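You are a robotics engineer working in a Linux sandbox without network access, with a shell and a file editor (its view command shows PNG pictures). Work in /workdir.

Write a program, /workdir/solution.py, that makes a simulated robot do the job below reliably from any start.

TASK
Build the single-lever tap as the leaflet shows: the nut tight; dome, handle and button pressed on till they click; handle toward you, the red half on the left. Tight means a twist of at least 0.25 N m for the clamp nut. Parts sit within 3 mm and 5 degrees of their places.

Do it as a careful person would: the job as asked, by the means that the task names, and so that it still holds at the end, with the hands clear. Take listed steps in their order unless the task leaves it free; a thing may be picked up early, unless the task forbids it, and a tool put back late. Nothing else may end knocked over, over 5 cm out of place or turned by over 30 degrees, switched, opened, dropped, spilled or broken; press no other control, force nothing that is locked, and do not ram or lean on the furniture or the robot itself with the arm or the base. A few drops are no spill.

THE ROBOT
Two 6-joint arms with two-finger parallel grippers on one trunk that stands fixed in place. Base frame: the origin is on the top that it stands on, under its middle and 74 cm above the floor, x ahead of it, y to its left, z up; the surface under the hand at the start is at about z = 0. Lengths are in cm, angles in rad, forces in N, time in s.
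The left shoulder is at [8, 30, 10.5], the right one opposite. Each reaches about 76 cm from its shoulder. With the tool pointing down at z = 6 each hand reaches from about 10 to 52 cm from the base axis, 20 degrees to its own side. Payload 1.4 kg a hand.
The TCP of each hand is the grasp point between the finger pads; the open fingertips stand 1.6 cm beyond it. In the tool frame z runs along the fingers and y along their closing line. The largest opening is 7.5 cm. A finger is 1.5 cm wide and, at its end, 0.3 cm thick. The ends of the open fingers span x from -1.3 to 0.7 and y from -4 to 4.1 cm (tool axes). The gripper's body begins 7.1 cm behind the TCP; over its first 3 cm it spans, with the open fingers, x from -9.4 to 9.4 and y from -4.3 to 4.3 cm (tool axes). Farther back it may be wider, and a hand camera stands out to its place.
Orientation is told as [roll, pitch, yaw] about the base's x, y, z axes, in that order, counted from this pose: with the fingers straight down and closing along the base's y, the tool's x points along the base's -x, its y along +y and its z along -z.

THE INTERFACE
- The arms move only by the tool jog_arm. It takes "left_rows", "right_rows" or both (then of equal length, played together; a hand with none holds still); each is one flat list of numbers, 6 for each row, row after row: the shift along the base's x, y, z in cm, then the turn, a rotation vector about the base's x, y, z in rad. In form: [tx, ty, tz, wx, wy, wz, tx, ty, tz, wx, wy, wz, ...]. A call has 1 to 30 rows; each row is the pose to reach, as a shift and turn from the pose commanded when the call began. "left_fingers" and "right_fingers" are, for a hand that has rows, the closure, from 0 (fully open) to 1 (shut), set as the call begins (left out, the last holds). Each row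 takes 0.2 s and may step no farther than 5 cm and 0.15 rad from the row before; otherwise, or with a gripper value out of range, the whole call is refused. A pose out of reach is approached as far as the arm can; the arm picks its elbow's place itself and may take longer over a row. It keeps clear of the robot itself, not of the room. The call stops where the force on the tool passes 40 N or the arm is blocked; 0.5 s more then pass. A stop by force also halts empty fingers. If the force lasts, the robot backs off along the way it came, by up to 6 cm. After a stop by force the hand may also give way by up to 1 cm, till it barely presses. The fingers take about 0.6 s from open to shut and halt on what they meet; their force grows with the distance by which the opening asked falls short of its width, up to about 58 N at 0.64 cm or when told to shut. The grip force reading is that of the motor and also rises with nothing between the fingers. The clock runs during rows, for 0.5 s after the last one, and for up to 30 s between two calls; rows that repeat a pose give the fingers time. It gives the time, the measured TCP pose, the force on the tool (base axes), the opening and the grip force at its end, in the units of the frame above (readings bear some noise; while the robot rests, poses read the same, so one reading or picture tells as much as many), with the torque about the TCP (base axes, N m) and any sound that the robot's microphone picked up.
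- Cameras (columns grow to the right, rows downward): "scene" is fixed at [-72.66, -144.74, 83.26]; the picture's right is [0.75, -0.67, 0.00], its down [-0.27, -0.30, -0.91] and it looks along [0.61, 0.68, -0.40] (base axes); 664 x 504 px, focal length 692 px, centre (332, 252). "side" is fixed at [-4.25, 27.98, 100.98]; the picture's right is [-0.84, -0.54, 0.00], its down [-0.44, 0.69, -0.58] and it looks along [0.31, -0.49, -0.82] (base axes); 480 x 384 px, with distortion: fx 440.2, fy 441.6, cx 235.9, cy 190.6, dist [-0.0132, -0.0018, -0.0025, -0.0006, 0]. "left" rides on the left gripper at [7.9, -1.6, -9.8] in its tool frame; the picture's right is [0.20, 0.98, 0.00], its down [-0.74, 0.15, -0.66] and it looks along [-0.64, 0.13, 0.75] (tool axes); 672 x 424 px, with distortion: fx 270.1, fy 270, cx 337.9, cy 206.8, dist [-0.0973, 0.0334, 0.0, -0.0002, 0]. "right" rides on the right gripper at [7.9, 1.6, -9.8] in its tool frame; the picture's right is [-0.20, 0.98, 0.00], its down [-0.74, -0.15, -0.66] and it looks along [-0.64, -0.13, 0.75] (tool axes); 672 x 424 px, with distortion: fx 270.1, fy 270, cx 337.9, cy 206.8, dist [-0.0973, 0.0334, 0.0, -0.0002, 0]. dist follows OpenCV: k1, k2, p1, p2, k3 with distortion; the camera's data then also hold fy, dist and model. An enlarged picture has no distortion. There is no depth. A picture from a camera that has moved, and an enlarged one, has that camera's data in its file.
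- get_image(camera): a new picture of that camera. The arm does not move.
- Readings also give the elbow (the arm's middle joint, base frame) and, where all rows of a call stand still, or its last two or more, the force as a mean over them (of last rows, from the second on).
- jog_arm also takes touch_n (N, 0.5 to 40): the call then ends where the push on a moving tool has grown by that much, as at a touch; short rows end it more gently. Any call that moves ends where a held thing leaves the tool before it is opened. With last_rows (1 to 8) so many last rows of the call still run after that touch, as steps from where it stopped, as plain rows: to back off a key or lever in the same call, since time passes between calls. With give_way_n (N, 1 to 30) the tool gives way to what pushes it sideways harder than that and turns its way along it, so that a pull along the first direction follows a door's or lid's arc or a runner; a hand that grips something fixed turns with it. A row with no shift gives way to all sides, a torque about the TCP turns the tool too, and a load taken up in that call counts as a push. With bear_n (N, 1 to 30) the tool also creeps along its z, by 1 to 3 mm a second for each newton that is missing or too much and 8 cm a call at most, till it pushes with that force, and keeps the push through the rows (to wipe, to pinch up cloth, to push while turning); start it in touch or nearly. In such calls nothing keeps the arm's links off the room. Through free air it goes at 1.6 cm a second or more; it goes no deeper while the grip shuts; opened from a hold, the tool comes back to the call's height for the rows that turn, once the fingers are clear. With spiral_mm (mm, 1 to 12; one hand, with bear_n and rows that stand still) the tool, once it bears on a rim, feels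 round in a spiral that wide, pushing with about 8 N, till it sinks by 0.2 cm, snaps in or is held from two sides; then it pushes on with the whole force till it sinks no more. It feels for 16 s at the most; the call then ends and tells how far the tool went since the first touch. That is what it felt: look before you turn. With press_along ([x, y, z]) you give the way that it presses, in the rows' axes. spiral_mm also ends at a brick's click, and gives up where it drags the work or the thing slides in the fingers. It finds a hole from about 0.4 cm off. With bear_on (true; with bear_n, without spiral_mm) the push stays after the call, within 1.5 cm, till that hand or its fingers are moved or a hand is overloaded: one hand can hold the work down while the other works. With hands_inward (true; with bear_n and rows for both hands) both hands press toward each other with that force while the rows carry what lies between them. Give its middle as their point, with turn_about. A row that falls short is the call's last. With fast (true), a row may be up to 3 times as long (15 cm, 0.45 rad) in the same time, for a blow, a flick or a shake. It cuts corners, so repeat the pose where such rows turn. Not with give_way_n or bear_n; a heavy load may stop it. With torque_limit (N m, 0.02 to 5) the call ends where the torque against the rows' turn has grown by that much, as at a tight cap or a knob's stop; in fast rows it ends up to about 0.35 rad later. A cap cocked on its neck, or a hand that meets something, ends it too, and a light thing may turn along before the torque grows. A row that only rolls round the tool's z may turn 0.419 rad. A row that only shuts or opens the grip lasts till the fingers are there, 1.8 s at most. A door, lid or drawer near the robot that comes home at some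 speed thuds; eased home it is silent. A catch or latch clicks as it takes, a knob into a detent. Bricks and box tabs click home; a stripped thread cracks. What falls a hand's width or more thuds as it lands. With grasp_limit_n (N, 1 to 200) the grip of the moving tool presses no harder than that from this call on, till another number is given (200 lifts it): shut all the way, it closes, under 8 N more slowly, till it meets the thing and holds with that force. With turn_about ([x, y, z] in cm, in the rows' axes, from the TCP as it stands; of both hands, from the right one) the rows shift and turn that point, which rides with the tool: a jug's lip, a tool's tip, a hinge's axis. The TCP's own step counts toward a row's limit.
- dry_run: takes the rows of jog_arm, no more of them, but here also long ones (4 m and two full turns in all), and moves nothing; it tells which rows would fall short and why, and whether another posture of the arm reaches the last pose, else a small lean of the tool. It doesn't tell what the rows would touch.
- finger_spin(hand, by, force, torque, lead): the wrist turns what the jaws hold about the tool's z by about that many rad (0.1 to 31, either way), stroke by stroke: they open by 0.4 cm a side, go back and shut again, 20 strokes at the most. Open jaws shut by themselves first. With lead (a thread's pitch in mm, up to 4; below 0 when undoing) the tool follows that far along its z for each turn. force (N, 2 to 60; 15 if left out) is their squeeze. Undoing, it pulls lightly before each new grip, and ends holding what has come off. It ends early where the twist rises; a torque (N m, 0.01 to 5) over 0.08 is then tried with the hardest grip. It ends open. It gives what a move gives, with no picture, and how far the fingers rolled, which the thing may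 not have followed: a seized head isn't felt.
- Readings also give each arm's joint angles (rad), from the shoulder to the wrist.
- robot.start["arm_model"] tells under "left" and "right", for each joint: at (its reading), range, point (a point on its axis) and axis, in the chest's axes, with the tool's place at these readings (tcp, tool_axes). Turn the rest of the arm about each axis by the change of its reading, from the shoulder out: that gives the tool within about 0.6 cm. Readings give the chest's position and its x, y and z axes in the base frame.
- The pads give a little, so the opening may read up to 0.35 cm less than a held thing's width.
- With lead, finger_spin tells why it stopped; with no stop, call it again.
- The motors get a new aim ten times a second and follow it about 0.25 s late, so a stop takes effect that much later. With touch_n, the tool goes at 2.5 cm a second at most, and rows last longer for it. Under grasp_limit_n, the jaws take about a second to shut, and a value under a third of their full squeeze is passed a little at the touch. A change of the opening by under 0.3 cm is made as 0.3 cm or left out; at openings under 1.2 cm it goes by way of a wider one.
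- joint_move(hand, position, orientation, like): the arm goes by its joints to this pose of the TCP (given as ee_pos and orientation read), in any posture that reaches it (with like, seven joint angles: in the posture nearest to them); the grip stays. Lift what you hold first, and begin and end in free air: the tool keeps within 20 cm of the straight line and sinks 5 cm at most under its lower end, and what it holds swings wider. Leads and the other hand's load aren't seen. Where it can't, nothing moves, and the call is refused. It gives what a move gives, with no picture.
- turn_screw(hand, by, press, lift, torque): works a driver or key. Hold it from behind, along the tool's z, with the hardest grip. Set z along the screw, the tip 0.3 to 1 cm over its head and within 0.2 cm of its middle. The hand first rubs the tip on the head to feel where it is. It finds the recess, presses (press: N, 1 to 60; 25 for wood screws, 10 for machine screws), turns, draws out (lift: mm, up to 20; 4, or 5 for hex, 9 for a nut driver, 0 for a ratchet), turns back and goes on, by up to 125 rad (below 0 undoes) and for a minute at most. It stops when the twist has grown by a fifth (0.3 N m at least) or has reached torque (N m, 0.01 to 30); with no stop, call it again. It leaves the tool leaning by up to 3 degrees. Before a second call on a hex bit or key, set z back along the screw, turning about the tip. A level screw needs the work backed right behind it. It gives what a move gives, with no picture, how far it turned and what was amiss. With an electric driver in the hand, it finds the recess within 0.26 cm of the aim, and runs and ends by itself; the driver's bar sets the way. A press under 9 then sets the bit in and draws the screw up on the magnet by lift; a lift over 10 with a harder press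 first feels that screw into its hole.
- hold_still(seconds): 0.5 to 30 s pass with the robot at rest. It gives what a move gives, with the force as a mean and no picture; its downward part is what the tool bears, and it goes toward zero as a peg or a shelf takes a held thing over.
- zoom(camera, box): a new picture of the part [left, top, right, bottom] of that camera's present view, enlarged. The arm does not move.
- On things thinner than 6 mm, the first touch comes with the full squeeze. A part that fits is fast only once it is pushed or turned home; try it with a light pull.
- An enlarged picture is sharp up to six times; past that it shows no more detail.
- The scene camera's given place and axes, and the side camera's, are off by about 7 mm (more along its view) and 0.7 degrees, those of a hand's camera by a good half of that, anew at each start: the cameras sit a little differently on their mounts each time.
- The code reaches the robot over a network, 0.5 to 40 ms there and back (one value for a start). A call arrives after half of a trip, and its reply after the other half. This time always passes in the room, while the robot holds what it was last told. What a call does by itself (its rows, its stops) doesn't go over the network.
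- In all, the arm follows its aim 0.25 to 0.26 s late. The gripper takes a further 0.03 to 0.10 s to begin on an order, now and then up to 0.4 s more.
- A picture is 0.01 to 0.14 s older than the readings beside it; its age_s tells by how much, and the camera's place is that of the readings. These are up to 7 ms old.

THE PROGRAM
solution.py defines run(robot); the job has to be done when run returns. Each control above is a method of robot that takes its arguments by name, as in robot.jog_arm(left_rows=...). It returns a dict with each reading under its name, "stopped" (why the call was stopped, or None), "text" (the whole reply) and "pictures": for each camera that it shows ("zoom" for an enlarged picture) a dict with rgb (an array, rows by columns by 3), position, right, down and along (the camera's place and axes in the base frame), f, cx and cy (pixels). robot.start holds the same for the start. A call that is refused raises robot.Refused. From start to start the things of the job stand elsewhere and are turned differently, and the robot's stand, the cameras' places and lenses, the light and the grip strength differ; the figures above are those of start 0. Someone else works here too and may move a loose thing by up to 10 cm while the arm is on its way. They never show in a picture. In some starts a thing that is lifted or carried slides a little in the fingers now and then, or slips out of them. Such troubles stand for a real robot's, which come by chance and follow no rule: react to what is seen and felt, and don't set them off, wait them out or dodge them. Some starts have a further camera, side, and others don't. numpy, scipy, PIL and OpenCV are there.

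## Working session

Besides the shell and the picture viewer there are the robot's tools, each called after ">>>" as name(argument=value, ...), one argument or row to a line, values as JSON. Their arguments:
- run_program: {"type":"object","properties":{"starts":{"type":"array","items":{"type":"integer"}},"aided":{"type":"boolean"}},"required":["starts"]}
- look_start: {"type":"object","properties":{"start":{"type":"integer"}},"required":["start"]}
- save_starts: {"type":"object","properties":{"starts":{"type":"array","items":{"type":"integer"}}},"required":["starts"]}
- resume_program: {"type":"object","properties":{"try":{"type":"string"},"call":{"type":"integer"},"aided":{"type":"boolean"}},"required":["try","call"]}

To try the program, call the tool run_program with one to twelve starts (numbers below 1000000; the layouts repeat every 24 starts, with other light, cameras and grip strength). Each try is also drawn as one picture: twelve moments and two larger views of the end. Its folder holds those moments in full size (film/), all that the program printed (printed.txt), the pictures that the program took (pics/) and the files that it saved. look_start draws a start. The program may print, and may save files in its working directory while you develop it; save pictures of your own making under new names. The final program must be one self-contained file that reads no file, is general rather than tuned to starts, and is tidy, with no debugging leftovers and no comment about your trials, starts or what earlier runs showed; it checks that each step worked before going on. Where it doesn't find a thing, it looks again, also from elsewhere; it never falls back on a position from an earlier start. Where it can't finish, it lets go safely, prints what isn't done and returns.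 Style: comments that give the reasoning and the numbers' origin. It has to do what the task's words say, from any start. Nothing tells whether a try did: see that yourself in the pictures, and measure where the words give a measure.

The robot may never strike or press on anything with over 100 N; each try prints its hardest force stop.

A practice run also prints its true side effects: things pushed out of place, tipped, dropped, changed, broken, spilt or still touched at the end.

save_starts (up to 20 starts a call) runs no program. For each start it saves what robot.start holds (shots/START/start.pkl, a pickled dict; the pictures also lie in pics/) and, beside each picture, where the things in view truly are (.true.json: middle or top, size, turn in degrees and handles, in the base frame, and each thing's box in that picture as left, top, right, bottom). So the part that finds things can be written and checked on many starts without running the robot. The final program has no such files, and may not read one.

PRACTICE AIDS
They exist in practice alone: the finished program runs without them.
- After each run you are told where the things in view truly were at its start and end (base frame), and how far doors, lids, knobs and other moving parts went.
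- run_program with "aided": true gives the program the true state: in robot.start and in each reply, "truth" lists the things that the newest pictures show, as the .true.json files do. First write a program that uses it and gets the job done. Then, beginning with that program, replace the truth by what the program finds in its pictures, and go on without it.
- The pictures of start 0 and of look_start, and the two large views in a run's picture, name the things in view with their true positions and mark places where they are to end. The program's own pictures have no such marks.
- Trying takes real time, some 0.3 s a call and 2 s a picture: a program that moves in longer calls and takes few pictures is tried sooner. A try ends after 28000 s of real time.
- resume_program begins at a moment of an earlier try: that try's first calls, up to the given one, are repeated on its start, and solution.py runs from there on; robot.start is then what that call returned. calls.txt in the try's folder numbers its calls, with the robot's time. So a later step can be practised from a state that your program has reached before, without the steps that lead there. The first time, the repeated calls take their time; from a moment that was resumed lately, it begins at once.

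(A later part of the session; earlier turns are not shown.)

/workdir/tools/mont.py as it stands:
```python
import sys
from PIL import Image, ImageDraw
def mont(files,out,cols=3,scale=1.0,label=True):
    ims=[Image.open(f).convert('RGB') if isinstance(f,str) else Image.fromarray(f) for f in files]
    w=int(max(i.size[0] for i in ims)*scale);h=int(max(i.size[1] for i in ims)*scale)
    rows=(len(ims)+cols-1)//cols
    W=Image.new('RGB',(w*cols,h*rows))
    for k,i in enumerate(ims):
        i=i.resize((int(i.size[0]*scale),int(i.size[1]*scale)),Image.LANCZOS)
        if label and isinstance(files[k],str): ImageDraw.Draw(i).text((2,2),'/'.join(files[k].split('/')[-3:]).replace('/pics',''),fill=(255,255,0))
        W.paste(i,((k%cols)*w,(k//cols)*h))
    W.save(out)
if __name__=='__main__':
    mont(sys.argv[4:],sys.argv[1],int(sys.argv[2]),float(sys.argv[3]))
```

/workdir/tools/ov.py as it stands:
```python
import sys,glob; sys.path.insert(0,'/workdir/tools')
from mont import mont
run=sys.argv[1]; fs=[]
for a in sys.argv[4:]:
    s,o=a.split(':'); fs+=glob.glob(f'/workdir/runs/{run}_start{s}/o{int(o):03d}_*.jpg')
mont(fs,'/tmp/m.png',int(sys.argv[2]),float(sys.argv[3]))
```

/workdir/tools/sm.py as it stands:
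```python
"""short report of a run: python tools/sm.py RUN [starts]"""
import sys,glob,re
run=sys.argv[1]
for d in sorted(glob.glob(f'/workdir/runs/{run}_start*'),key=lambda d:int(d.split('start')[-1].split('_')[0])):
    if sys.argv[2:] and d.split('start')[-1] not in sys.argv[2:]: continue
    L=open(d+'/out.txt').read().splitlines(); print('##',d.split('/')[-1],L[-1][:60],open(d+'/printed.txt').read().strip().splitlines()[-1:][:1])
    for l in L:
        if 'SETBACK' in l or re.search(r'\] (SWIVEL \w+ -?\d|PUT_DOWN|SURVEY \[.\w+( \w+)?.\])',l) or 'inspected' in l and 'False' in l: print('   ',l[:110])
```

>>> run_program(
  starts=[25,26,27,29,30,31,33,34,37,42],
  aided=true,
)

```text
start 25: the program ran to its end; ended at 1138 s after 644 calls; force stops 0; side effects: none; picture: runs/029_start25/film.png
truly, at the start (base frame, cm): base ring middle [22.2, 22.4, 0.6], turned -46.0 degrees; glide ring middle [24.4, 47.5, 1.8], turned -25.0 degrees; tap spout middle [48.9, 24.3, 2.6], turned 6.0 degrees; glide ring middle [20.6, 39.4, 1.8], turned -25.0 degrees; tap cartridge middle [47.5, -21.3, 3.0], turned 175.0 degrees; clamp nut middle [49.7, -0.3, 1.3], turned 81.0 degrees; dome cover middle [16.2, -2.0, 1.8], turned 102.0 degrees; tap handle middle [39.4, -5.4, 1.7], turned -14.0 degrees; red and blue button middle [44.6, 16.9, 0.5], turned 9.0 degrees; peg board middle [47.7, 47.8, 2.9], turned -102.0 degrees; ribbed board middle [22.5, 43.5, 0.8], turned -115.0 degrees; single-lever tap leaflet middle [65.8, 13.1, 13.3], turned -90.0 degrees
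truly, at the end (base frame, cm): base ring middle [37.0, 14.6, 2.3], turned -8.0 degrees; glide ring middle [37.0, 14.5, 3.1], turned -67.0 degrees; tap spout middle [29.4, 14.4, 7.7], turned -89.0 degrees; glide ring middle [37.0, 14.5, 8.3], turned -22.0 degrees; clamp nut middle [37.0, 14.5, 10.5], turned 66.0 degrees; dome cover middle [37.0, 14.5, 10.4], turned 113.0 degrees; tap handle middle [47.9, 5.1, 1.8], turned 179.0 degrees; red and blue button middle [44.6, 16.9, 0.5], turned 9.0 degrees; ribbed board middle [22.5, 43.5, 0.8], turned -115.0 degrees; peg board middle [47.7, 47.8, 2.9], turned -102.0 degrees
dome: the dome isn't where it was
dome: the dome isn't where it was
dome: the dome isn't where it was
dome: stopped in row 5 (right hand): the arm was blocked; the commanded pose is now the measured one
handle: stopped in row 7 (left hand): the held thing left the tool; the commanded pose is now the measured one
handle: the handle isn't to be found
handle: the handle isn't to be found
handle: the handle isn't to be found
handle: the handle isn't to be found
handle: the handle isn't to be found
handle: the handle isn't to be found
handle: the handle isn't to be found
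Not done: the handle isn't fitted; the button isn't fitted.

start 26: the program ran to its end; ended at 921 s after 527 calls; force stops 0; side effects: none; picture: runs/029_start26/film.png
truly, at the start (base frame, cm): base ring middle [25.0, 32.8, 0.6], turned -165.0 degrees; glide ring middle [50.7, 51.9, 1.8], turned -25.0 degrees; tap spout middle [64.7, 36.3, 5.8], turned 145.0 degrees; glide ring middle [46.8, 43.8, 1.8], turned -25.0 degrees; tap cartridge middle [30.0, -9.3, 3.0], turned 42.0 degrees; clamp nut middle [38.3, 8.0, 1.3], turned -78.0 degrees; dome cover middle [21.2, 16.6, 1.8], turned 29.0 degrees; tap handle middle [50.3, 21.9, 1.7], turned -174.0 degrees; red and blue button middle [24.0, -0.9, 0.5], turned -22.0 degrees; ribbed board middle [48.7, 47.8, 0.8], turned -115.0 degrees; peg board middle [64.1, 35.4, 2.9], turned -125.0 degrees; single-lever tap leaflet middle [56.2, 0.8, 13.3], turned -137.0 degrees
truly, at the end (base frame, cm): base ring middle [36.5, 19.4, 2.3], turned -158.0 degrees; glide ring middle [36.4, 19.4, 8.4], turned -60.0 degrees; tap spout middle [31.0, 24.8, 7.7], turned -135.0 degrees; glide ring middle [36.4, 19.5, 3.1], turned -58.0 degrees; tap cartridge middle [36.3, 19.6, 11.0], turned -136.0 degrees; clamp nut middle [36.4, 19.4, 10.5], turned -49.0 degrees; dome cover middle [36.4, 19.4, 10.4], turned 29.0 degrees; tap handle middle [34.2, 21.8, 14.4], turned -137.0 degrees; red and blue button middle [36.4, 19.5, 15.2], turned -137.0 degrees; ribbed board middle [47.9, 48.0, 0.8], turned -109.0 degrees; single-lever tap leaflet middle [56.2, 0.8, 13.3], turned -137.0 degrees
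nut: the nut isn't where it was
The tap is built.

start 27: the program ran to its end; ended at 921 s after 519 calls; force stops 0; side effects: none; picture: runs/029_start27/film.png
truly, at the start (base frame, cm): base ring middle [34.1, 34.5, 0.6], turned 62.0 degrees; glide ring middle [57.6, 48.4, 1.8], turned -39.0 degrees; tap spout middle [64.4, 37.4, 5.8], turned 142.0 degrees; glide ring middle [52.0, 41.4, 1.8], turned -39.0 degrees; tap cartridge middle [43.8, 15.3, 3.0], turned 77.0 degrees; clamp nut middle [16.3, -5.4, 1.3], turned 47.0 degrees; dome cover middle [26.8, 27.0, 1.8], turned 170.0 degrees; tap handle middle [24.8, 6.1, 1.7], turned -155.0 degrees; red and blue button middle [16.7, 11.0, 0.5], turned -135.0 degrees; ribbed board middle [54.8, 44.9, 0.8], turned -129.0 degrees; peg board middle [63.7, 36.5, 2.9], turned -128.0 degrees; single-lever tap leaflet middle [52.3, -1.5, 13.3], turned -132.0 degrees
truly, at the end (base frame, cm): base ring middle [36.4, 19.5, 2.3], turned 46.0 degrees; glide ring middle [36.4, 19.5, 8.3], turned -67.0 degrees; tap spout middle [31.1, 24.9, 7.7], turned -136.0 degrees; glide ring middle [36.4, 19.5, 3.1], turned -48.0 degrees; tap cartridge middle [36.2, 19.6, 11.0], turned -135.0 degrees; clamp nut middle [36.4, 19.4, 10.5], turned 81.0 degrees; dome cover middle [36.4, 19.4, 10.4], turned 119.0 degrees; tap handle middle [34.0, 21.5, 14.4], turned -132.0 degrees; red and blue button middle [36.3, 19.5, 15.2], turned -132.0 degrees; single-lever tap leaflet middle [52.3, -1.5, 13.3], turned -132.0 degrees
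The tap is built.

start 29: the program ran to its end; ended at 970 s after 454 calls; force stops 0; side effects: none; picture: runs/029_start29/film.png
truly, at the start (base frame, cm): base ring middle [25.4, -7.8, 0.6], turned -132.0 degrees; glide ring middle [18.1, 22.8, 1.8], turned -8.0 degrees; tap spout middle [55.9, 37.5, 2.0], turned 167.0 degrees; glide ring middle [16.8, 13.9, 1.8], turned -8.0 degrees; tap cartridge middle [37.3, -36.0, 3.0], turned 142.0 degrees; clamp nut middle [32.6, -22.1, 1.3], turned -57.0 degrees; dome cover middle [44.7, -20.9, 1.8], turned -33.0 degrees; tap handle middle [48.5, 5.2, 1.7], turned -58.0 degrees; red and blue button middle [31.3, -15.9, 0.5], turned -98.0 degrees; peg board middle [50.2, 25.4, 2.9], turned -90.0 degrees; ribbed board middle [17.5, 18.4, 0.8], turned -98.0 degrees; single-lever tap leaflet middle [66.4, -7.6, 13.3], turned -91.0 degrees
truly, at the end (base frame, cm): base ring middle [37.0, -5.5, 2.4], turned -135.0 degrees; glide ring middle [18.0, 22.8, 1.8], turned -7.0 degrees; tap spout middle [33.6, 17.1, 2.0], turned 148.0 degrees; glide ring middle [37.1, -5.5, 3.1], turned 8.0 degrees; tap cartridge middle [37.3, -36.0, 3.0], turned 142.0 degrees; clamp nut middle [32.6, -22.1, 1.3], turned -57.0 degrees; dome cover middle [44.7, -20.9, 1.8], turned -33.0 degrees; tap handle middle [48.5, 5.2, 1.7], turned -58.0 degrees; red and blue button middle [31.3, -15.9, 0.5], turned -98.0 degrees; ribbed board middle [17.3, 18.3, 0.8], turned -97.0 degrees
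Not done: the spout isn't fitted; the glide ring isn't fitted; the cartridge isn't fitted; the nut isn't fitted; the dome isn't fitted; the handle isn't fitted; the button isn't fitted.

start 30: the program ran to its end; ended at 928 s after 509 calls; force stops 0; side effects: none; picture: runs/029_start30/film.png
truly, at the start (base frame, cm): base ring middle [26.6, 37.3, 0.6], turned 148.0 degrees; glide ring middle [33.1, 58.0, 1.8], turned -6.0 degrees; tap spout middle [21.1, 57.1, 2.6], turned -178.0 degrees; glide ring middle [32.1, 49.0, 1.8], turned -6.0 degrees; tap cartridge middle [14.4, 1.3, 3.0], turned 159.0 degrees; clamp nut middle [25.7, 19.0, 1.3], turned -61.0 degrees; dome cover middle [30.1, -10.7, 1.8], turned -155.0 degrees; tap handle middle [47.5, 21.8, 1.7], turned -73.0 degrees; red and blue button middle [41.6, -7.2, 0.5], turned 12.0 degrees; peg board middle [44.0, 54.5, 2.9], turned -90.0 degrees; ribbed board middle [32.6, 53.5, 0.8], turned -96.0 degrees; single-lever tap leaflet middle [66.2, 12.8, 13.3], turned -91.0 degrees
truly, at the end (base frame, cm): base ring middle [37.0, 24.5, 2.3], turned 105.0 degrees; glide ring middle [37.0, 24.5, 8.3], turned -37.0 degrees; tap spout middle [29.4, 24.6, 7.7], turned -90.0 degrees; glide ring middle [37.0, 24.5, 3.1], turned -48.0 degrees; tap cartridge middle [36.8, 24.5, 11.0], turned -91.0 degrees; clamp nut middle [37.0, 24.5, 10.5], turned -93.0 degrees; dome cover middle [37.0, 24.5, 10.4], turned -104.0 degrees; tap handle middle [33.8, 24.5, 14.4], turned -90.0 degrees; red and blue button middle [36.9, 24.5, 15.2], turned -86.0 degrees; ribbed board middle [32.6, 53.5, 0.8], turned -96.0 degrees; peg board middle [44.0, 54.5, 2.9], turned -90.0 degrees
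nut: the nut isn't where it was
nut: the nut isn't where it was
spout: the spout doesn't show on the tap
The tap is built.

start 31: the program ran to its end; ended at 226 s after 140 calls; force stops 0; side effects: none; picture: runs/029_start31/film.png
truly, at the start (base frame, cm): base ring middle [2.3, -15.7, 0.6], turned -159.0 degrees; glide ring middle [11.8, -3.2, 1.8], turned 53.0 degrees; tap spout middle [23.8, -27.0, 2.6], turned -112.0 degrees; glide ring middle [19.1, -8.6, 1.8], turned 53.0 degrees; tap cartridge middle [50.5, -28.1, 3.0], turned -65.0 degrees; clamp nut middle [39.9, -43.7, 1.3], turned -60.0 degrees; dome cover middle [66.8, -51.8, 1.8], turned -165.0 degrees; tap handle middle [46.2, -58.3, 1.7], turned -59.0 degrees; red and blue button middle [42.0, -32.4, 0.5], turned 75.0 degrees; single-lever tap leaflet middle [55.9, -10.9, 13.3], turned -39.0 degrees; peg board middle [20.8, 6.0, 2.9], turned -45.0 degrees; ribbed board middle [15.5, -5.9, 0.8], turned -37.0 degrees
truly, at the end (base frame, cm): base ring middle [2.3, -15.7, 0.6], turned -159.0 degrees; glide ring middle [11.8, -3.2, 1.8], turned 53.0 degrees; tap spout middle [23.8, -27.0, 2.6], turned -112.0 degrees; glide ring middle [19.1, -8.6, 1.8], turned 53.0 degrees; tap cartridge middle [50.5, -28.1, 3.0], turned -65.0 degrees; clamp nut middle [39.9, -43.7, 1.3], turned -60.0 degrees; dome cover middle [66.8, -51.8, 1.8], turned -165.0 degrees; tap handle middle [46.2, -58.3, 1.7], turned -59.0 degrees; red and blue button middle [42.0, -32.4, 0.5], turned 75.0 degrees; peg board middle [20.8, 6.0, 2.9], turned -45.0 degrees; ribbed board middle [15.5, -5.9, 0.8], turned -37.0 degrees
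base ring: the hand doesn't get to its place
base ring: the hand doesn't get to its place
base ring: the hand doesn't get to its place
base ring: the fingers met something on their way to the base ring
base ring: the hand doesn't get to its place
base ring: the hand doesn't get to its place
base ring: the fingers met something on their way to the base ring
base ring: the hand doesn't get to its place
Not done: the base ring isn't fitted; the glide ring isn't fitted; the spout isn't fitted; the glide ring isn't fitted; the cartridge isn't fitted; the nut isn't fitted; the dome isn't fitted; the handle isn't fitted; the button isn't fitted.

start 33: the program ran to its end; ended at 329 s after 221 calls; force stops 0; side effects: none; picture: runs/029_start33/film.png
truly, at the start (base frame, cm): base ring middle [46.7, 13.2, 0.6], turned -161.0 degrees; glide ring middle [41.0, 53.4, 1.8], turned -12.0 degrees; tap spout middle [55.7, 31.9, 5.8], turned 152.0 degrees; glide ring middle [39.0, 44.6, 1.8], turned -12.0 degrees; tap cartridge middle [22.3, 28.7, 3.0], turned 20.0 degrees; clamp nut middle [22.6, -4.4, 1.3], turned -67.0 degrees; dome cover middle [35.4, -0.6, 1.8], turned 173.0 degrees; tap handle middle [27.7, 8.6, 1.7], turned 68.0 degrees; red and blue button middle [41.0, 7.1, 0.5], turned -89.0 degrees; ribbed board middle [40.0, 49.0, 0.8], turned -102.0 degrees; single-lever tap leaflet middle [60.5, 1.7, 13.3], turned -135.0 degrees; peg board middle [55.2, 30.9, 2.9], turned -118.0 degrees
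truly, at the end (base frame, cm): base ring middle [36.4, 19.4, 2.4], turned 180.0 degrees; glide ring middle [41.0, 53.4, 1.8], turned -12.0 degrees; tap spout middle [36.1, 25.0, 7.4], turned -63.0 degrees; glide ring middle [36.4, 19.5, 3.1], turned -44.0 degrees; tap cartridge middle [22.3, 28.7, 3.0], turned 20.0 degrees; clamp nut middle [22.6, -4.4, 1.3], turned -67.0 degrees; dome cover middle [35.4, -0.6, 1.8], turned 173.0 degrees; tap handle middle [27.7, 8.6, 1.7], turned 68.0 degrees; red and blue button middle [41.0, 7.1, 0.5], turned -89.0 degrees; ribbed board middle [40.0, 49.0, 0.8], turned -102.0 degrees; peg board middle [43.5, 21.5, 4.7], turned -77.0 degrees
spout: the spout doesn't slide on
spout: the spout doesn't show on the tap
spout: the spout doesn't show on the tap
spout: the spout doesn't show on the tap
spout: the spout doesn't show on the tap
spout: the spout doesn't show on the tap
spout: the spout doesn't show on the tap
spout: the spout doesn't show on the tap
Not done: the spout isn't fitted; the glide ring isn't fitted; the cartridge isn't fitted; the nut isn't fitted; the dome isn't fitted; the handle isn't fitted; the button isn't fitted.

start 34: the program ran to its end; ended at 871 s after 499 calls; force stops 0; side effects: none; picture: runs/029_start34/film.png
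truly, at the start (base frame, cm): base ring middle [18.5, 9.9, 0.6], turned 125.0 degrees; glide ring middle [28.7, 19.2, 1.8], turned 1.0 degrees; tap spout middle [48.9, 29.4, 3.2], turned -121.0 degrees; glide ring middle [28.8, 10.2, 1.8], turned 1.0 degrees; tap cartridge middle [23.2, -31.2, 3.0], turned 135.0 degrees; clamp nut middle [53.5, -35.9, 1.3], turned -8.0 degrees; dome cover middle [34.7, -31.1, 1.8], turned 92.0 degrees; tap handle middle [45.1, -14.5, 1.7], turned -17.0 degrees; red and blue button middle [28.2, -14.8, 0.5], turned -109.0 degrees; peg board middle [42.3, 31.6, 2.9], turned -105.0 degrees; ribbed board middle [28.7, 14.7, 0.8], turned -89.0 degrees; single-lever tap leaflet middle [63.3, -4.2, 13.3], turned -85.0 degrees
truly, at the end (base frame, cm): base ring middle [37.0, -5.5, 2.3], turned 90.0 degrees; glide ring middle [37.0, -5.5, 8.3], turned -15.0 degrees; tap spout middle [29.4, -5.5, 7.7], turned -90.0 degrees; glide ring middle [37.0, -5.5, 3.1], turned 0.0 degrees; tap cartridge middle [36.8, -5.5, 11.0], turned -91.0 degrees; clamp nut middle [37.0, -5.5, 10.5], turned 26.0 degrees; dome cover middle [37.0, -5.5, 10.4], turned 136.0 degrees; tap handle middle [33.8, -5.4, 14.4], turned -91.0 degrees; red and blue button middle [37.0, -5.5, 15.2], turned -92.0 degrees; peg board middle [42.3, 31.6, 2.9], turned -105.0 degrees; ribbed board middle [28.6, 14.6, 0.8], turned -88.0 degrees
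spout: stopped in row 13 (left hand): the held thing left the tool; the commanded pose is now the measured one
spout: the spout doesn't show on the tap
The tap is built.

start 37: the program ran to its end; ended at 933 s after 535 calls; force stops 0; side effects: none; picture: runs/029_start37/film.png
truly, at the start (base frame, cm): base ring middle [25.7, 3.9, 0.6], turned -47.0 degrees; glide ring middle [30.3, 33.1, 1.8], turned 17.0 degrees; tap spout middle [48.9, 32.2, 3.2], turned -137.0 degrees; glide ring middle [33.0, 24.5, 1.8], turned 17.0 degrees; tap cartridge middle [22.8, -5.7, 3.0], turned -179.0 degrees; clamp nut middle [32.5, -22.0, 1.3], turned -135.0 degrees; dome cover middle [23.9, -13.0, 1.8], turned 47.0 degrees; tap handle middle [43.1, -20.5, 1.7], turned -4.0 degrees; red and blue button middle [34.5, -33.3, 0.5], turned -24.0 degrees; peg board middle [44.4, 28.0, 2.9], turned -87.0 degrees; ribbed board middle [31.6, 28.8, 0.8], turned -73.0 degrees; single-lever tap leaflet middle [61.1, -15.9, 13.3], turned -98.0 degrees
truly, at the end (base frame, cm): base ring middle [37.0, -5.5, 2.3], turned -65.0 degrees; glide ring middle [37.0, -5.5, 8.4], turned -39.0 degrees; tap spout middle [29.4, -5.5, 7.7], turned -90.0 degrees; glide ring middle [37.1, -5.6, 3.1], turned -9.0 degrees; tap cartridge middle [36.8, -5.5, 11.0], turned -90.0 degrees; clamp nut middle [37.0, -5.5, 10.5], turned -133.0 degrees; dome cover middle [37.0, -5.5, 10.4], turned 0.0 degrees; tap handle middle [33.8, -5.6, 14.4], turned -89.0 degrees; red and blue button middle [36.9, -5.5, 15.2], turned -90.0 degrees; ribbed board middle [31.6, 28.8, 0.8], turned -73.0 degrees; peg board middle [44.4, 28.0, 2.9], turned -87.0 degrees
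handle: the fingers didn't shut on the handle
handle: stopped in row 6 (right hand): the held thing left the tool; the commanded pose is now the measured one
The tap is built.

start 42: the program ran to its end; ended at 335 s after 203 calls; force stops 0; side effects: none; picture: runs/029_start42/film.png
truly, at the start (base frame, cm): base ring middle [43.5, -16.3, 0.6], turned -155.0 degrees; glide ring middle [71.4, 8.9, 1.8], turned -81.0 degrees; tap spout middle [42.8, 5.3, 2.6], turned -66.0 degrees; glide ring middle [62.6, 7.5, 1.8], turned -81.0 degrees; tap cartridge middle [29.5, -5.0, 3.0], turned -20.0 degrees; clamp nut middle [33.9, -17.8, 1.3], turned 102.0 degrees; dome cover middle [23.7, 5.5, 1.8], turned -140.0 degrees; tap handle middle [22.9, -18.3, 1.7], turned 158.0 degrees; red and blue button middle [18.2, 16.0, 0.5], turned -83.0 degrees; single-lever tap leaflet middle [46.1, -36.1, 13.3], turned 180.0 degrees; ribbed board middle [67.0, 8.2, 0.8], turned -171.0 degrees; peg board middle [74.5, -14.0, 2.9], turned -180.0 degrees
truly, at the end (base frame, cm): base ring middle [44.5, -7.0, 2.3], turned -68.0 degrees; glide ring middle [71.4, 8.9, 1.8], turned -81.0 degrees; tap spout middle [44.5, 0.6, 7.7], turned -180.0 degrees; glide ring middle [44.6, -7.0, 3.1], turned -83.0 degrees; tap cartridge middle [29.5, -5.0, 3.0], turned -20.0 degrees; clamp nut middle [33.9, -17.8, 1.3], turned 102.0 degrees; dome cover middle [23.7, 5.5, 1.8], turned -140.0 degrees; tap handle middle [22.9, -18.3, 1.7], turned 158.0 degrees; red and blue button middle [18.2, 16.0, 0.5], turned -83.0 degrees; single-lever tap leaflet middle [46.1, -36.1, 13.3], turned 180.0 degrees
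glide ring: no hand can get at the glide ring
glide ring: no hand can get at the glide ring
glide ring: no hand can get at the glide ring
glide ring: no hand can get at the glide ring
glide ring: no hand can get at the glide ring
glide ring: no hand can get at the glide ring
glide ring: no hand can get at the glide ring
glide ring: no hand can get at the glide ring
Not done: the glide ring isn't fitted; the cartridge isn't fitted; the nut isn't fitted; the dome isn't fitted; the handle isn't fitted; the button isn't fitted.
```

```bash
cd /workdir && python tools/sm.py 029 25 26 30 34 37 | cut -c1-130; n=$(grep -n "===== advance dome" runs/029_start25/out.txt | head -1 | cut -d: -f1); sed -n "$n,+48p" runs/029_start25/out.txt | grep -v "TRUE\|SCAN" | cut -c1-150
```

```text
## 029_start25 [644 1138s] END ["Not done: the handle isn't fitted; the button isn't fitted."]
    [360 590s] SETBACK the dome isn't where it was
    [360 590s] SURVEY ['dome']
    [372 608s] SETBACK the dome isn't where it was
    [372 608s] SURVEY ['dome']
    [382 627s] SETBACK the dome isn't where it was
    [382 627s] SURVEY ['dome']
    [421 706s] SETBACK stopped in row 5 (right hand): the arm was blocked; the commanded pose is now the measured 
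    [463 787s] SETBACK stopped in row 7 (left hand): the held thing left the tool; the commanded pose is now the m
    [464 788s] SURVEY ['handle']
    [489 827s] SETBACK the handle isn't to be found
    [489 827s] SURVEY ['handle']
    [514 881s] SETBACK the handle isn't to be found
    [514 881s] SURVEY ['handle']
    [540 925s] SETBACK the handle isn't to be found
    [540 925s] SURVEY ['handle']
    [565 968s] SETBACK the handle isn't to be found
    [565 968s] SURVEY ['handle']
    [592 1027s] SETBACK the handle isn't to be found
    [592 1027s] SURVEY ['handle']
    [617 1080s] SETBACK the handle isn't to be found
    [617 1080s] SURVEY ['handle']
    [642 1134s] SETBACK the handle isn't to be found
## 029_start26 [527 921s] END ['The tap is built.']
    [119 196s] PUT_DOWN spout
    [216 379s] PUT_DOWN cartridge
    [258 461s] SETBACK the nut isn't where it was
    [258 461s] SURVEY ['nut']
    [450 777s] SWIVEL spout 0.00
## 029_start30 [509 928s] END ['The tap is built.']
    [111 181s] PUT_DOWN spout
    [214 387s] SETBACK the nut isn't where it was
    [214 387s] SURVEY ['nut']
    [223 402s] SETBACK the nut isn't where it was
    [223 402s] SURVEY ['nut']
    [240 445s] PUT_DOWN nut
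    [501 915s] SWIVEL spout 0.00
    [504 919s] inspected spout False [-0.07  0.    3.35  0.04  1.78 -2.6 ]
    [504 919s] SETBACK the spout doesn't show on the tap
## 029_start34 [499 871s] END ['The tap is built.']
    [110 165s] SETBACK stopped in row 13 (left hand): the held thing left the tool; the commanded pose is now the 
    [111 166s] SURVEY ['spout']
    [129 201s] PUT_DOWN spout
    [491 857s] SWIVEL spout 0.00
    [494 861s] inspected spout False [-0.07 -0.    3.35 -0.06  1.78  4.07]
    [494 861s] SETBACK the spout doesn't show on the tap
## 029_start37 [535 932s] END ['The tap is built.']
    [175 280s] SWIVEL spout 0.45
    [374 638s] SWIVEL spout 0.00
    [445 775s] SETBACK the fingers didn't shut on the handle
    [458 794s] SETBACK stopped in row 6 (right hand): the held thing left the tool; the commanded pose is now the 
    [459 796s] SURVEY ['handle']
[354 580s] ===== advance dome
[354 580s] plan dome left cost 1.2 final lean 0.36 open 7.3 at [15.57 -1.99] target [-0.    0.    8.62 -2.36]
[354 580s] plan dome left cost 1.2 final lean 0.36 open 7.3 at [15.57 -1.99] target [-0.    0.    8.62 -2.36]
[355 584s] view dome left [14.12  2.63 15.88] lean 0.35
[357 584s]    fit dome score 0.46 n 339 surprise 1 [ 0.01 -0.    0.06 -0.11  0.05 -1.47] LOCATE o142
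[357 584s] located dome off 0.11 [15.73 -2.3   0.01]
[357 584s] plan dome left cost 1.2 final lean 0.36 open 7.3 at [15.73 -2.3 ] target [-0.    0.    8.62 -2.36]
[357 584s] GRIP dome left cost 1.2 final lean 0.36 open 7.3 at [15.73 -2.3 ] target [-0.    0.    8.62 -2.36]
[359 590s]   steady [ 0.16  0.02  0.09 -0.45  0.04  0.16]
[360 590s]    fit dome score 0.39 n 314 surprise 1 [ 0.08 -0.12  0.04  0.29 -0.   -1.03] LOCATE o143
[360 590s] SETBACK the dome isn't where it was
[360 590s] SURVEY ['dome']
[362 593s]    offers dome ['0.83/0.98 off 1']
[363 593s]    fit dome score 0.50 n 306 surprise 0 [ 0.09 -0.16  0.01  0.    0.13 -4.26] col 0.94 share 1.00 EX q 0.55 range 40 off 0.8 yaw -15 o144
[365 597s]    offers dome ['0.83/0.90 off 1']
[366 597s]    fit dome score 0.69 n 315 surprise 1 [-0.13  0.05  0.09 -0.09  0.16  1.55] col 0.89 share 1.00 EX q 0.74 range 38 off 0.7 yaw -9 o146
[366 597s] plan dome left cost 2.5 final lean 0.36 open 7.3 at [15.55 -2.24] target [-0.    0.    8.62 -1.83]
[366 597s] plan dome left cost 2.5 final lean 0.36 open 7.3 at [15.55 -2.24] target [ 0.   -0.    8.62 -1.57]
[367 601s] view dome left [17.51  3.65 13.89] lean 0.11
[369 601s]    fit dome score 0.48 n 315 surprise 0 [ 0.04 -0.02 -0.01  0.18 -0.08  0.07] LOCATE o149
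[369 601s] located dome off 0.06 [15.45 -2.51  0.  ]
[369 601s] plan dome left cost 2.5 final lean 0.36 open 7.3 at [15.45 -2.51] target [-0.    0.    8.62 -1.83]
[369 601s] GRIP dome left cost 2.5 final lean 0.36 open 7.3 at [15.45 -2.51] target [-0.    0.    8.62 -1.83]
[371 608s]   steady [-0.05  0.1   0.09  0.29 -0.08  0.01]
[372 608s]    fit dome score 0.38 n 316 surprise 2 [ 0.23  0.03  0.11  0.05 -0.11  1.42] LOCATE o150
[372 608s] SETBACK the dome isn't where it was
[372 608s] SURVEY ['dome']
[374 612s]    offers dome ['0.80/0.97 off 1']
[375 612s]    fit dome score 0.51 n 306 surprise 0 [ 0.1  -0.08 -0.    0.01  0.15  2.79] col 0.96 share 1.00 EX q 0.55 range 40 off 0.9 yaw -8 o151
[377 617s]    offers dome ['0.81/0.78 off 0']
[378 617s]    fit dome score 0.64 n 328 surprise 1 [-0.02 -0.06  0.1  -0.02  0.35 -0.95] col 0.81 share 1.00 EX q 0.69 range 34 off 0.3 yaw -14 o153
[378 617s] plan dome left cost 3.9 final lean 0.36 open 7.3 at [15.95 -2.24] target [-0.    0.    8.62 -1.31]
[378 617s] plan dome left cost 3.9 final lean 0.36 open 7.3 at [15.95 -2.24] target [ 0.   -0.    8.62 -0.79]
[380 627s] view dome left [21.1  -0.49 13.98] lean 0.12
[382 627s]    fit dome score 0.40 n 317 surprise 2 [-0.43  0.03  0.09 -0.24  0.12  2.6 ] LOCATE o156
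[382 627s] SETBACK the dome isn't where it was
[382 627s] SURVEY ['dome']
[384 634s]    offers dome ['0.80/0.96 off 1']
[385 634s]    fit dome score 0.52 n 306 surprise 0 [ 0.07 -0.02 -0.01 -0.    0.16  0.51] col 0.95 share 1.00 EX q 0.57 range 40 off 0.9 yaw -10 o157
```

```bash
cd /workdir && grep -n -B3 "SETBACK the nut isn't" runs/029_start26/out.txt runs/029_start30/out.txt | grep "fit " | cut -c1-170; grep -B3 "inspected spout False" runs/029_start30/out.txt runs/029_start34/out.txt | grep "fit " | cut -c1-170;  grep -A8 "464 788s\] SURVEY" runs/029_start25/out.txt | cut -c1-170; grep -B12 -A3 "SETBACK stopped in row 5" runs/029_start25/out.txt | cut -c1-190;  grep -B9 "SETBACK the fingers didn't shut" runs/029_start37/out.txt | cut -c1-170
```

```text
runs/029_start26/out.txt-440-[258 461s]    fit nut score 0.10 n 463 surprise 13 [ 1.46 -2.53  0.04 -0.02 -0.02  0.23] LOCATE o136
runs/029_start30/out.txt-388-[214 387s]    fit nut score 0.77 n 54 surprise 0 [-0.07 -0.06 -0.   -0.   -0.   -0.13] LOCATE o119
runs/029_start30/out.txt-404-[223 402s]    fit nut score 0.63 n 58 surprise 0 [ 0.05  0.04  0.    0.   -0.    0.45] LOCATE o124
runs/029_start30/out.txt-[504 919s]    fit tap score 0.89 n 399 surprise 1 [-0.01 -0.01 -0.01 -0.1   0.01  0.03]  o203
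runs/029_start30/out.txt-[504 919s]    fit spout score 0.47 n 139 surprise 0 [ 0.01 -0.01  0.04  0.22 -0.07  0.44]  o204
runs/029_start34/out.txt-[494 861s]    fit tap score 0.89 n 385 surprise 0 [-0.01  0.01  0.01  0.04  0.02  0.  ]  o219
runs/029_start34/out.txt-[494 861s]    fit spout score 0.45 n 118 surprise 1 [ 0.   -0.    0.07 -0.23  0.99  0.29]  o220
[464 788s] SURVEY ['handle']
[465 792s]   TEXT jog_arm stops so far: 1
[466 792s] SCAN right [ 0.27 -0.28  1.91  1.48  1.57 -0.04] missing ['handle'] o195
[467 794s]   TEXT jog_arm stops so far: 1
[468 794s] SCAN right [ 0.56 -0.44  1.82  1.47  1.56 -0.04] missing ['handle'] o196
[469 798s]   TEXT jog_arm stops so far: 1
[470 798s] SCAN left [ 0.58 -0.44  1.78  1.47  1.57 -0.02] missing ['handle'] o197
[471 801s]   TEXT jog_arm stops so far: 1
[472 801s] SCAN left [ 1.19 -0.3   1.89  1.48  1.57 -0.01] missing ['handle'] o198
[415 692s]    fit dome score 0.93 n 200 surprise 0 [-0.01 -0.    0.    0.04 -0.02 -0.02]  o178
[415 692s]    fit tap score 0.67 n 442 surprise 4 [ 0.02 -0.07  0.01  0.01  0.11 -0.01]  o179
[415 692s]   see z 12.44 [ 0.    0.04  0.14 -0.    0.01] F [0.3, -1.0, 0.0] M [0.0, -0.01, -0.01] op 5.40
[416 696s]   play to 11.80 F 4 turn 0.00: z 10.71 [-0.05 -0.2  -1.52  0.82 -0.25] F [1.9, 2.3, 0.9] M [0.07, -0.02, -0.02] op 5.40
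[417 698s]   play to 9.21 F 0 turn 0.00: z 9.29 [-0.07 -0.04 -0.11 -0.03 -0.14] F [-0.3, -1.1, -1.9] M [0.03, 0.0, -0.02] op 5.40
[418 700s]   play to 8.80 F 0 turn 0.00: z 8.94 [-0.14  0.09 -0.01 -0.16 -0.05] F [1.5, 1.8, 1.5] M [-0.07, 0.04, 0.0] op 5.40
[419 702s]   play to 8.80 F 0 turn 0.00: z 8.93 [-0.04 -0.   -0.01 -0.14 -0.11] F [-0.1, 0.2, -1.2] M [0.0, 0.01, 0.0] op 5.40
[419 702s] done slide_on False
[419 702s]    TRUE dome cover [37.0, 14.5, 10.7] yaw 113.0 tilt 2 [8.8, 12.5]
[419 702s] PRESS dome
[420 704s]   play to 8.80 F 15 turn 0.00: z 8.33 [-0.22 -0.34 -1.12  0.43 -0.3 ] F [-0.4, 1.2, 13.9] M [0.03, 0.02, -0.03] op 5.40
[421 706s]   TEXT jog_arm heard: snap | stops so far: 1 | stopped in row 5 (right hand): the arm was blocked; the commanded pose is now the measured one
[421 706s] SETBACK stopped in row 5 (right hand): the arm was blocked; the commanded pose is now the measured one
[422 706s]   TEXT jog_arm stops so far: 1
[422 706s] LET_GO dome [36.37 14.38  8.68]
[423 708s]   TEXT jog_arm stops so far: 1
[437 758s]    TRUE tap handle [43.1, -20.5, 1.7] yaw -4.0 tilt 0 [0.0, 3.4]
[437 758s] plan handle right cost 1.7 final lean 0.36 open 6.3 at [ 42.45 -17.91] target [ 0.   0.  12.7  0. ]
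[437 758s] GRIP handle right cost 1.7 final lean 0.36 open 6.3 at [ 42.45 -17.91] target [ 0.   0.  12.7  0. ]
[439 763s]   steady [ 0.07  0.04  0.11  0.5  -0.11 -0.09]
[440 763s]    fit handle score 0.82 n 161 surprise 0 [-0.13 -0.09  0.03 -0.14  0.02 -0.12] LOCATE o195
[440 763s] located handle off 0.15 [ 42.32 -17.99   0.  ]
[440 763s]    TRUE tap handle [43.1, -20.5, 1.7] yaw -4.0 tilt 0 [0.0, 3.4]
[441 766s]   steady [-0.08 -0.01 -0.   -0.21  0.27  0.33]
[442 770s]   steady [-0.05 -0.08  0.03  0.03  0.08  0.08]
[445 775s] SETBACK the fingers didn't shut on the handle
```

```bash
cd /workdir && sed -n 60,237p src/d_vision.py
```

```text
            q = (corners[..., :2] / np.maximum(corners[..., 2:], 0.05)).astype(np.float32)
            lo, hi = q.min(1), q.max(1)
            near = (lo < x.max(0)).all(1) & (hi > x.min(0)).all(1) & (corners[..., 2].min(1) > 0.05)
            q, lo, hi, corners, normals = q[near], lo[near], hi[near], corners[near], normals[near]
            i, f = np.nonzero((x[:, None, 0] >= lo[:, 0]) & (x[:, None, 0] <= hi[:, 0])
                              & (x[:, None, 1] >= lo[:, 1]) & (x[:, None, 1] <= hi[:, 1]))
            side, to = (np.roll(q, -1, 1) - q)[f], x[i, None] - q[f]
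            within = (side[..., 0] * to[..., 1] - side[..., 1] * to[..., 0] <= 1e-9).all(1)
            i, f = i[within], f[within]
            share = (normals[f] * corners[f].mean(1)).sum(1) / np.minimum((normals[f] * C[i]).sum(1), -1e-9)
            out[i[(1 - share) * C[i, 2] > 0.08]] = True
        return out

    def edge_points(self, shape, T, spacing, others=(), clip=True):
        """Points on the shape's edges that should show, about `spacing` pixels apart."""
        A = inv(self.T) @ T
        front = shape.facing(inv(A)[:3, 3])[shape.edge_faces]
        contour = front[:, 0] != front[:, 1]
        edge = np.nonzero(contour | (front[:, 0] & (shape.creased | shape.painted)))[0]
        ends = apply(A, shape.vertices[shape.edges[edge]])
        ahead = ends[..., 2].min(1) > 1.0
        edge, ends = edge[ahead], ends[ahead]
        uv = self.pixels(ends)
        length = np.minimum(np.linalg.norm(uv[:, 1] - uv[:, 0], axis=1), 3000)
        total = np.concatenate([[0], np.cumsum(length)])
        at = np.arange(spacing / 2, total[-1], spacing)
        k = np.searchsorted(total, at) - 1
        t = ((at - total[k]) / length[k])[:, None]
        C = ends[k, 0] * (1 - t) + ends[k, 1] * t
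        keep = ~self.hidden(C, [(shape, A)] + [(other, inv(self.T) @ B) for other, B in others])
        whole = max(keep.sum(), 1)
        if clip:
            keep &= self.inside(self.pixels(C), 3)
            keep[keep] = ~self.hidden(C[keep], self.blockers)
        k, C = k[keep], C[keep]
        e = edge[k]
        d = unit(uv[k, 1] - uv[k, 0])
        # Normals point away from the face that shows, which is outward at an outline.
        normal = np.stack([-d[:, 1], d[:, 0]], 1) * np.where(front[e, 0], 1, -1)[:, None]
        return dict(P=apply(inv(A), C), uv=self.pixels(C), normal=normal,
                    strong=contour[e] | shape.painted[e], share=len(C) / whole)

    def edge_strength(self, uv, normal, reach):
        """Colour step across each edge point, at offsets of -reach to reach pixels."""
        offsets = np.arange(-2 * reach - 2, 2 * reach + 3) / 2
        along = np.stack([-normal[:, 1], normal[:, 0]], 1)
        line = uv[:, None] + offsets[None, :, None] * normal[:, None]
        colour = sum(self.sample(line + k * along[:, None]) for k in (-1.5, 0, 1.5)) / 3
        step = np.linalg.norm(colour[:, 3:] - colour[:, :-3], axis=2) / 1.5
        return (offsets[3:] + offsets[:-3]) / 2, step


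def nearest_edges(view, uv, normal, reach):
    """For each point the offset of the likeliest edge within reach, and how clear it is (0..1)."""
    offsets, step = view.edge_strength(uv, normal, reach)
    peak = (step[:, 1:-1] >= step[:, :-2]) & (step[:, 1:-1] > step[:, 2:])
    # Steps under about 2 grey levels a pixel are grain; over about 12 they are all alike.
    clear = np.clip((step[:, 1:-1] - 1.5) / (step[:, 1:-1] + 6.0), 0, 1) * peak
    k = (clear * np.exp(-0.5 * (offsets[1:-1] / (0.7 * reach)) ** 2)).argmax(1)
    i = np.arange(len(uv))
    a, b, c = step[i, k], step[i, k + 1], step[i, k + 2]
    return offsets[k + 1] + 0.25 * (a - c) / np.minimum(a - 2 * b + c, -1e-6) * peak[i, k], clear[i, k]


def pixel_jacobian(view, W, normal, pivot):
    """How far world points move along their normals in the picture, for a shift and a turn."""
    C = apply(inv(view.T), W)
    g = np.c_[normal, -(normal * C[:, :2]).sum(1) / C[:, 2]] * (view.f / C[:, 2:]) @ view.T[:3, :3].T
    return np.c_[g, np.cross(W - pivot, g)]


class Fit:
    """A fitted pose, the share of its edges that the picture bears out, and its covariance.

    The surprise is the squared distance from the prior pose, in standard deviations; the share
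    tells how much of the shape is in the picture and not hidden.
    """

    def __init__(self, T, score=0.0, count=0, covariance=None):
        self.T, self.score, self.count, self.covariance = T, score, count, covariance
        self.prior, self.surprise, self.share = T, 0.0, 0.0


def spread(shift, tilt, turn=None, axis=UP):
    """Covariance of a pose: shift in cm, tilt of `axis` and turn about it in rad."""
    C, along = np.zeros((6, 6)), np.outer(axis, axis)
    C[:3, :3] = np.diag(np.broadcast_to(shift, 3) ** 2.0)
    C[3:, 3:] = (np.eye(3) - along) * tilt ** 2 + along * (turn or tilt) ** 2
    return C


def refine(views, shape, T, covariance, reaches=(8, 5, 3, 2), others=(), prior=None):
    """Pulls a shape's edges onto those of the pictures, as far as `covariance` about `prior` allows."""
    prior = T if prior is None else prior
    stiffness = np.linalg.inv(covariance)
    fit = Fit(T)
    for reach in reaches:
        matches = []
        for view in views:
            size = view.f * shape.radius / max(norm(apply(T, shape.middle) - view.eye), shape.radius)
            e = view.edge_points(shape, T, float(np.clip(size / 30, 2, 5)), others)
            if len(e["P"]) >= 8:
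                offset, clear = nearest_edges(view, e["uv"], e["normal"], reach)
                matches.append((view, e, e["uv"] + offset[:, None] * e["normal"], clear))
        if not matches:
            return Fit(T)
        for _ in range(4):
            H, g = stiffness.copy(), -stiffness @ gap(T, prior)
            good = total = 0
            for view, e, found, clear in matches:
                W = apply(T, e["P"])
                miss = ((found - view.project(W)) * e["normal"]).sum(1)
                weight = np.where(e["strong"], 1.0, 0.4)
                good += (weight * np.minimum(clear / 0.4, 1) * (np.abs(miss) < view.tolerance)).sum()
                total += weight.sum()
                # Neighbouring points err together, so each counts as good to 2 pixels only.
                w = weight * clear / (1 + (miss / (0.3 * reach)) ** 2) / 2.0 ** 2
                J = pixel_jacobian(view, W, e["normal"], T[:3, 3])
                H += J.T @ (J * w[:, None])
                g += J.T @ (w * miss)
            T = nudged(T, np.linalg.solve(H, g))
        fit = Fit(T, good / total, sum(len(m[3]) for m in matches), np.linalg.inv(H))
    fit.prior, fit.surprise = prior, float(gap(T, prior) @ stiffness @ gap(T, prior))
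    fit.share = matches[0][1]["share"]
    return fit


def edge_responses(view):
    """For 8 directions, how clearly an edge runs across that direction near each pixel."""
    if view._responses is None:
        gx, gy = (cv2.Sobel(view.smooth, cv2.CV_32F, *d, scale=1 / 8) for d in ((1, 0), (0, 1)))
        xx, xy, yy = (cv2.GaussianBlur((a * b).sum(2), (0, 0), 0.8) for a, b in ((gx, gx), (gx, gy), (gy, gy)))
        size = np.sqrt(xx + yy)
        ridge = size / (cv2.dilate(size, np.ones((3, 3))) + 1e-3)
        clear = np.clip((size - 1.5) / (size + 6.0), 0, 1) * ridge ** 2
        view._responses = []
        for a in np.arange(8) * math.pi / 8:
            agree = ((xx - yy) * math.cos(2 * a) + 2 * xy * math.sin(2 * a)) / (xx + yy + 1e-3)
            response = cv2.dilate(clear * np.maximum(agree, 0) ** 2, np.ones((3, 3)))
            view._responses.append(cv2.GaussianBlur(response, (0, 0), 0.8))
    return view._responses


def slide(view, shape, T, reach, others=(), points=120):
    """Slides the shape's outline over the picture, `reach` pixels each way; gives the score map."""
    size = view.f * shape.radius / max(norm(apply(T, shape.middle) - view.eye), shape.radius)
    e = view.edge_points(shape, T, max(size * 14 / points, 1.5), others, clip=False)
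    responses, n = edge_responses(view), 2 * reach + 1
    score = np.zeros((n, n), np.float32)
    bins = np.round(np.arctan2(e["normal"][:, 1], e["normal"][:, 0]) / (math.pi / 8)).astype(int) % 8
    weights = np.where(e["strong"], 1.0, 0.4)
    for (u, v), k, w in zip((np.round(e["uv"]).astype(int) - reach).tolist(), bins.tolist(), weights.tolist()):
        patch = responses[k][max(v, 0):max(v + n, 0), max(u, 0):max(u + n, 0)]
        top, left = max(-v, 0), max(-u, 0)
        score[top:top + patch.shape[0], left:left + patch.shape[1]] += w * patch
    return score / max(weights.sum(), 1)


def best_slide(view, shape, T, reach, others=(), level=False):
    """The pose, slid across the line of sight (or over its level), that matches best."""
    score = slide(view, shape, T, reach, others)
    v, u = np.unravel_index(score.argmax(), score.shape)
    middle = apply(T, shape.middle)
    uv = view.project(middle) + (u - reach, v - reach)
    to = view.on_level(uv, middle[2]) if level else view.eye + view.rays(uv) * norm(middle - view.eye)
    return Fit(shifted(T, to - middle), float(score[v, u]))


def search(view, shape, poses, covariance, others=(), keep=2):
    """The best fit near any of the guessed poses; each is tried as it is and slid to its best match."""
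    distance = norm(apply(poses[0], shape.middle) - view.eye)
    doubt = math.sqrt(covariance[:3, :3].diagonal().max()) * view.f / distance
    slid = [(best_slide(view, shape, T, int(np.clip(2.5 * doubt, 6, 110)), others), T) for T in poses]
    slid.sort(key=lambda pair: -pair[0].score)
    starts = [(fit.T, prior) for fit, prior in slid[:keep]] + [(slid[0][1],) * 2] * (doubt < 40)
    fits = [refine([view], shape, T, covariance, (10, 7, 5, 3, 2), others, prior) for T, prior in starts]
    # Of two fits that are nearly as good, the one nearer to the guess wins.
    return max(fits, key=lambda fit: fit.score - 0.003 * fit.surprise)
```

```bash
cd /workdir && python tools/ov.py 029 3 0.75 25:143 25:156 30:119 30:204 34:220 37:195 25:195 25:197 26:136; grep -A6 "SETBACK the fingers didn't shut" runs/029_start37/out.txt | cut -c1-170;  grep  "^44[2-5] " runs/029_start37/calls.txt
```

```text
[445 775s] SETBACK the fingers didn't shut on the handle
[445 775s] plan handle right cost 3.2 final lean 0.36 open 6.3 at [ 42.32 -17.99] target [-0.  -0.  12.7  0. ]
[445 775s] plan handle right cost 3.4 final lean 0.24 open 6.3 at [ 42.32 -17.99] target [ 0.   0.  12.7  0. ]
[446 777s] view handle right [ 41.44 -27.06  13.27] lean 0.11
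[447 777s]    offers handle ['0.80/0.80 off 8']
[448 777s]    fit handle score 0.84 n 175 surprise 0 [ 0.07 -0.13 -0.   -0.02  0.03 -0.39] col 0.83 share 0.96 EX q 0.84 range 28 off 7.7 yaw -13 o196
[448 777s] SCAN right [ 0.17  0.37  1.33  1.44  1.47 -1.58] missing [] o197
442 769.8 s jog_arm
443 771.5 s jog_arm
444 773.2 s jog_arm
445 775.0 s jog_arm
```

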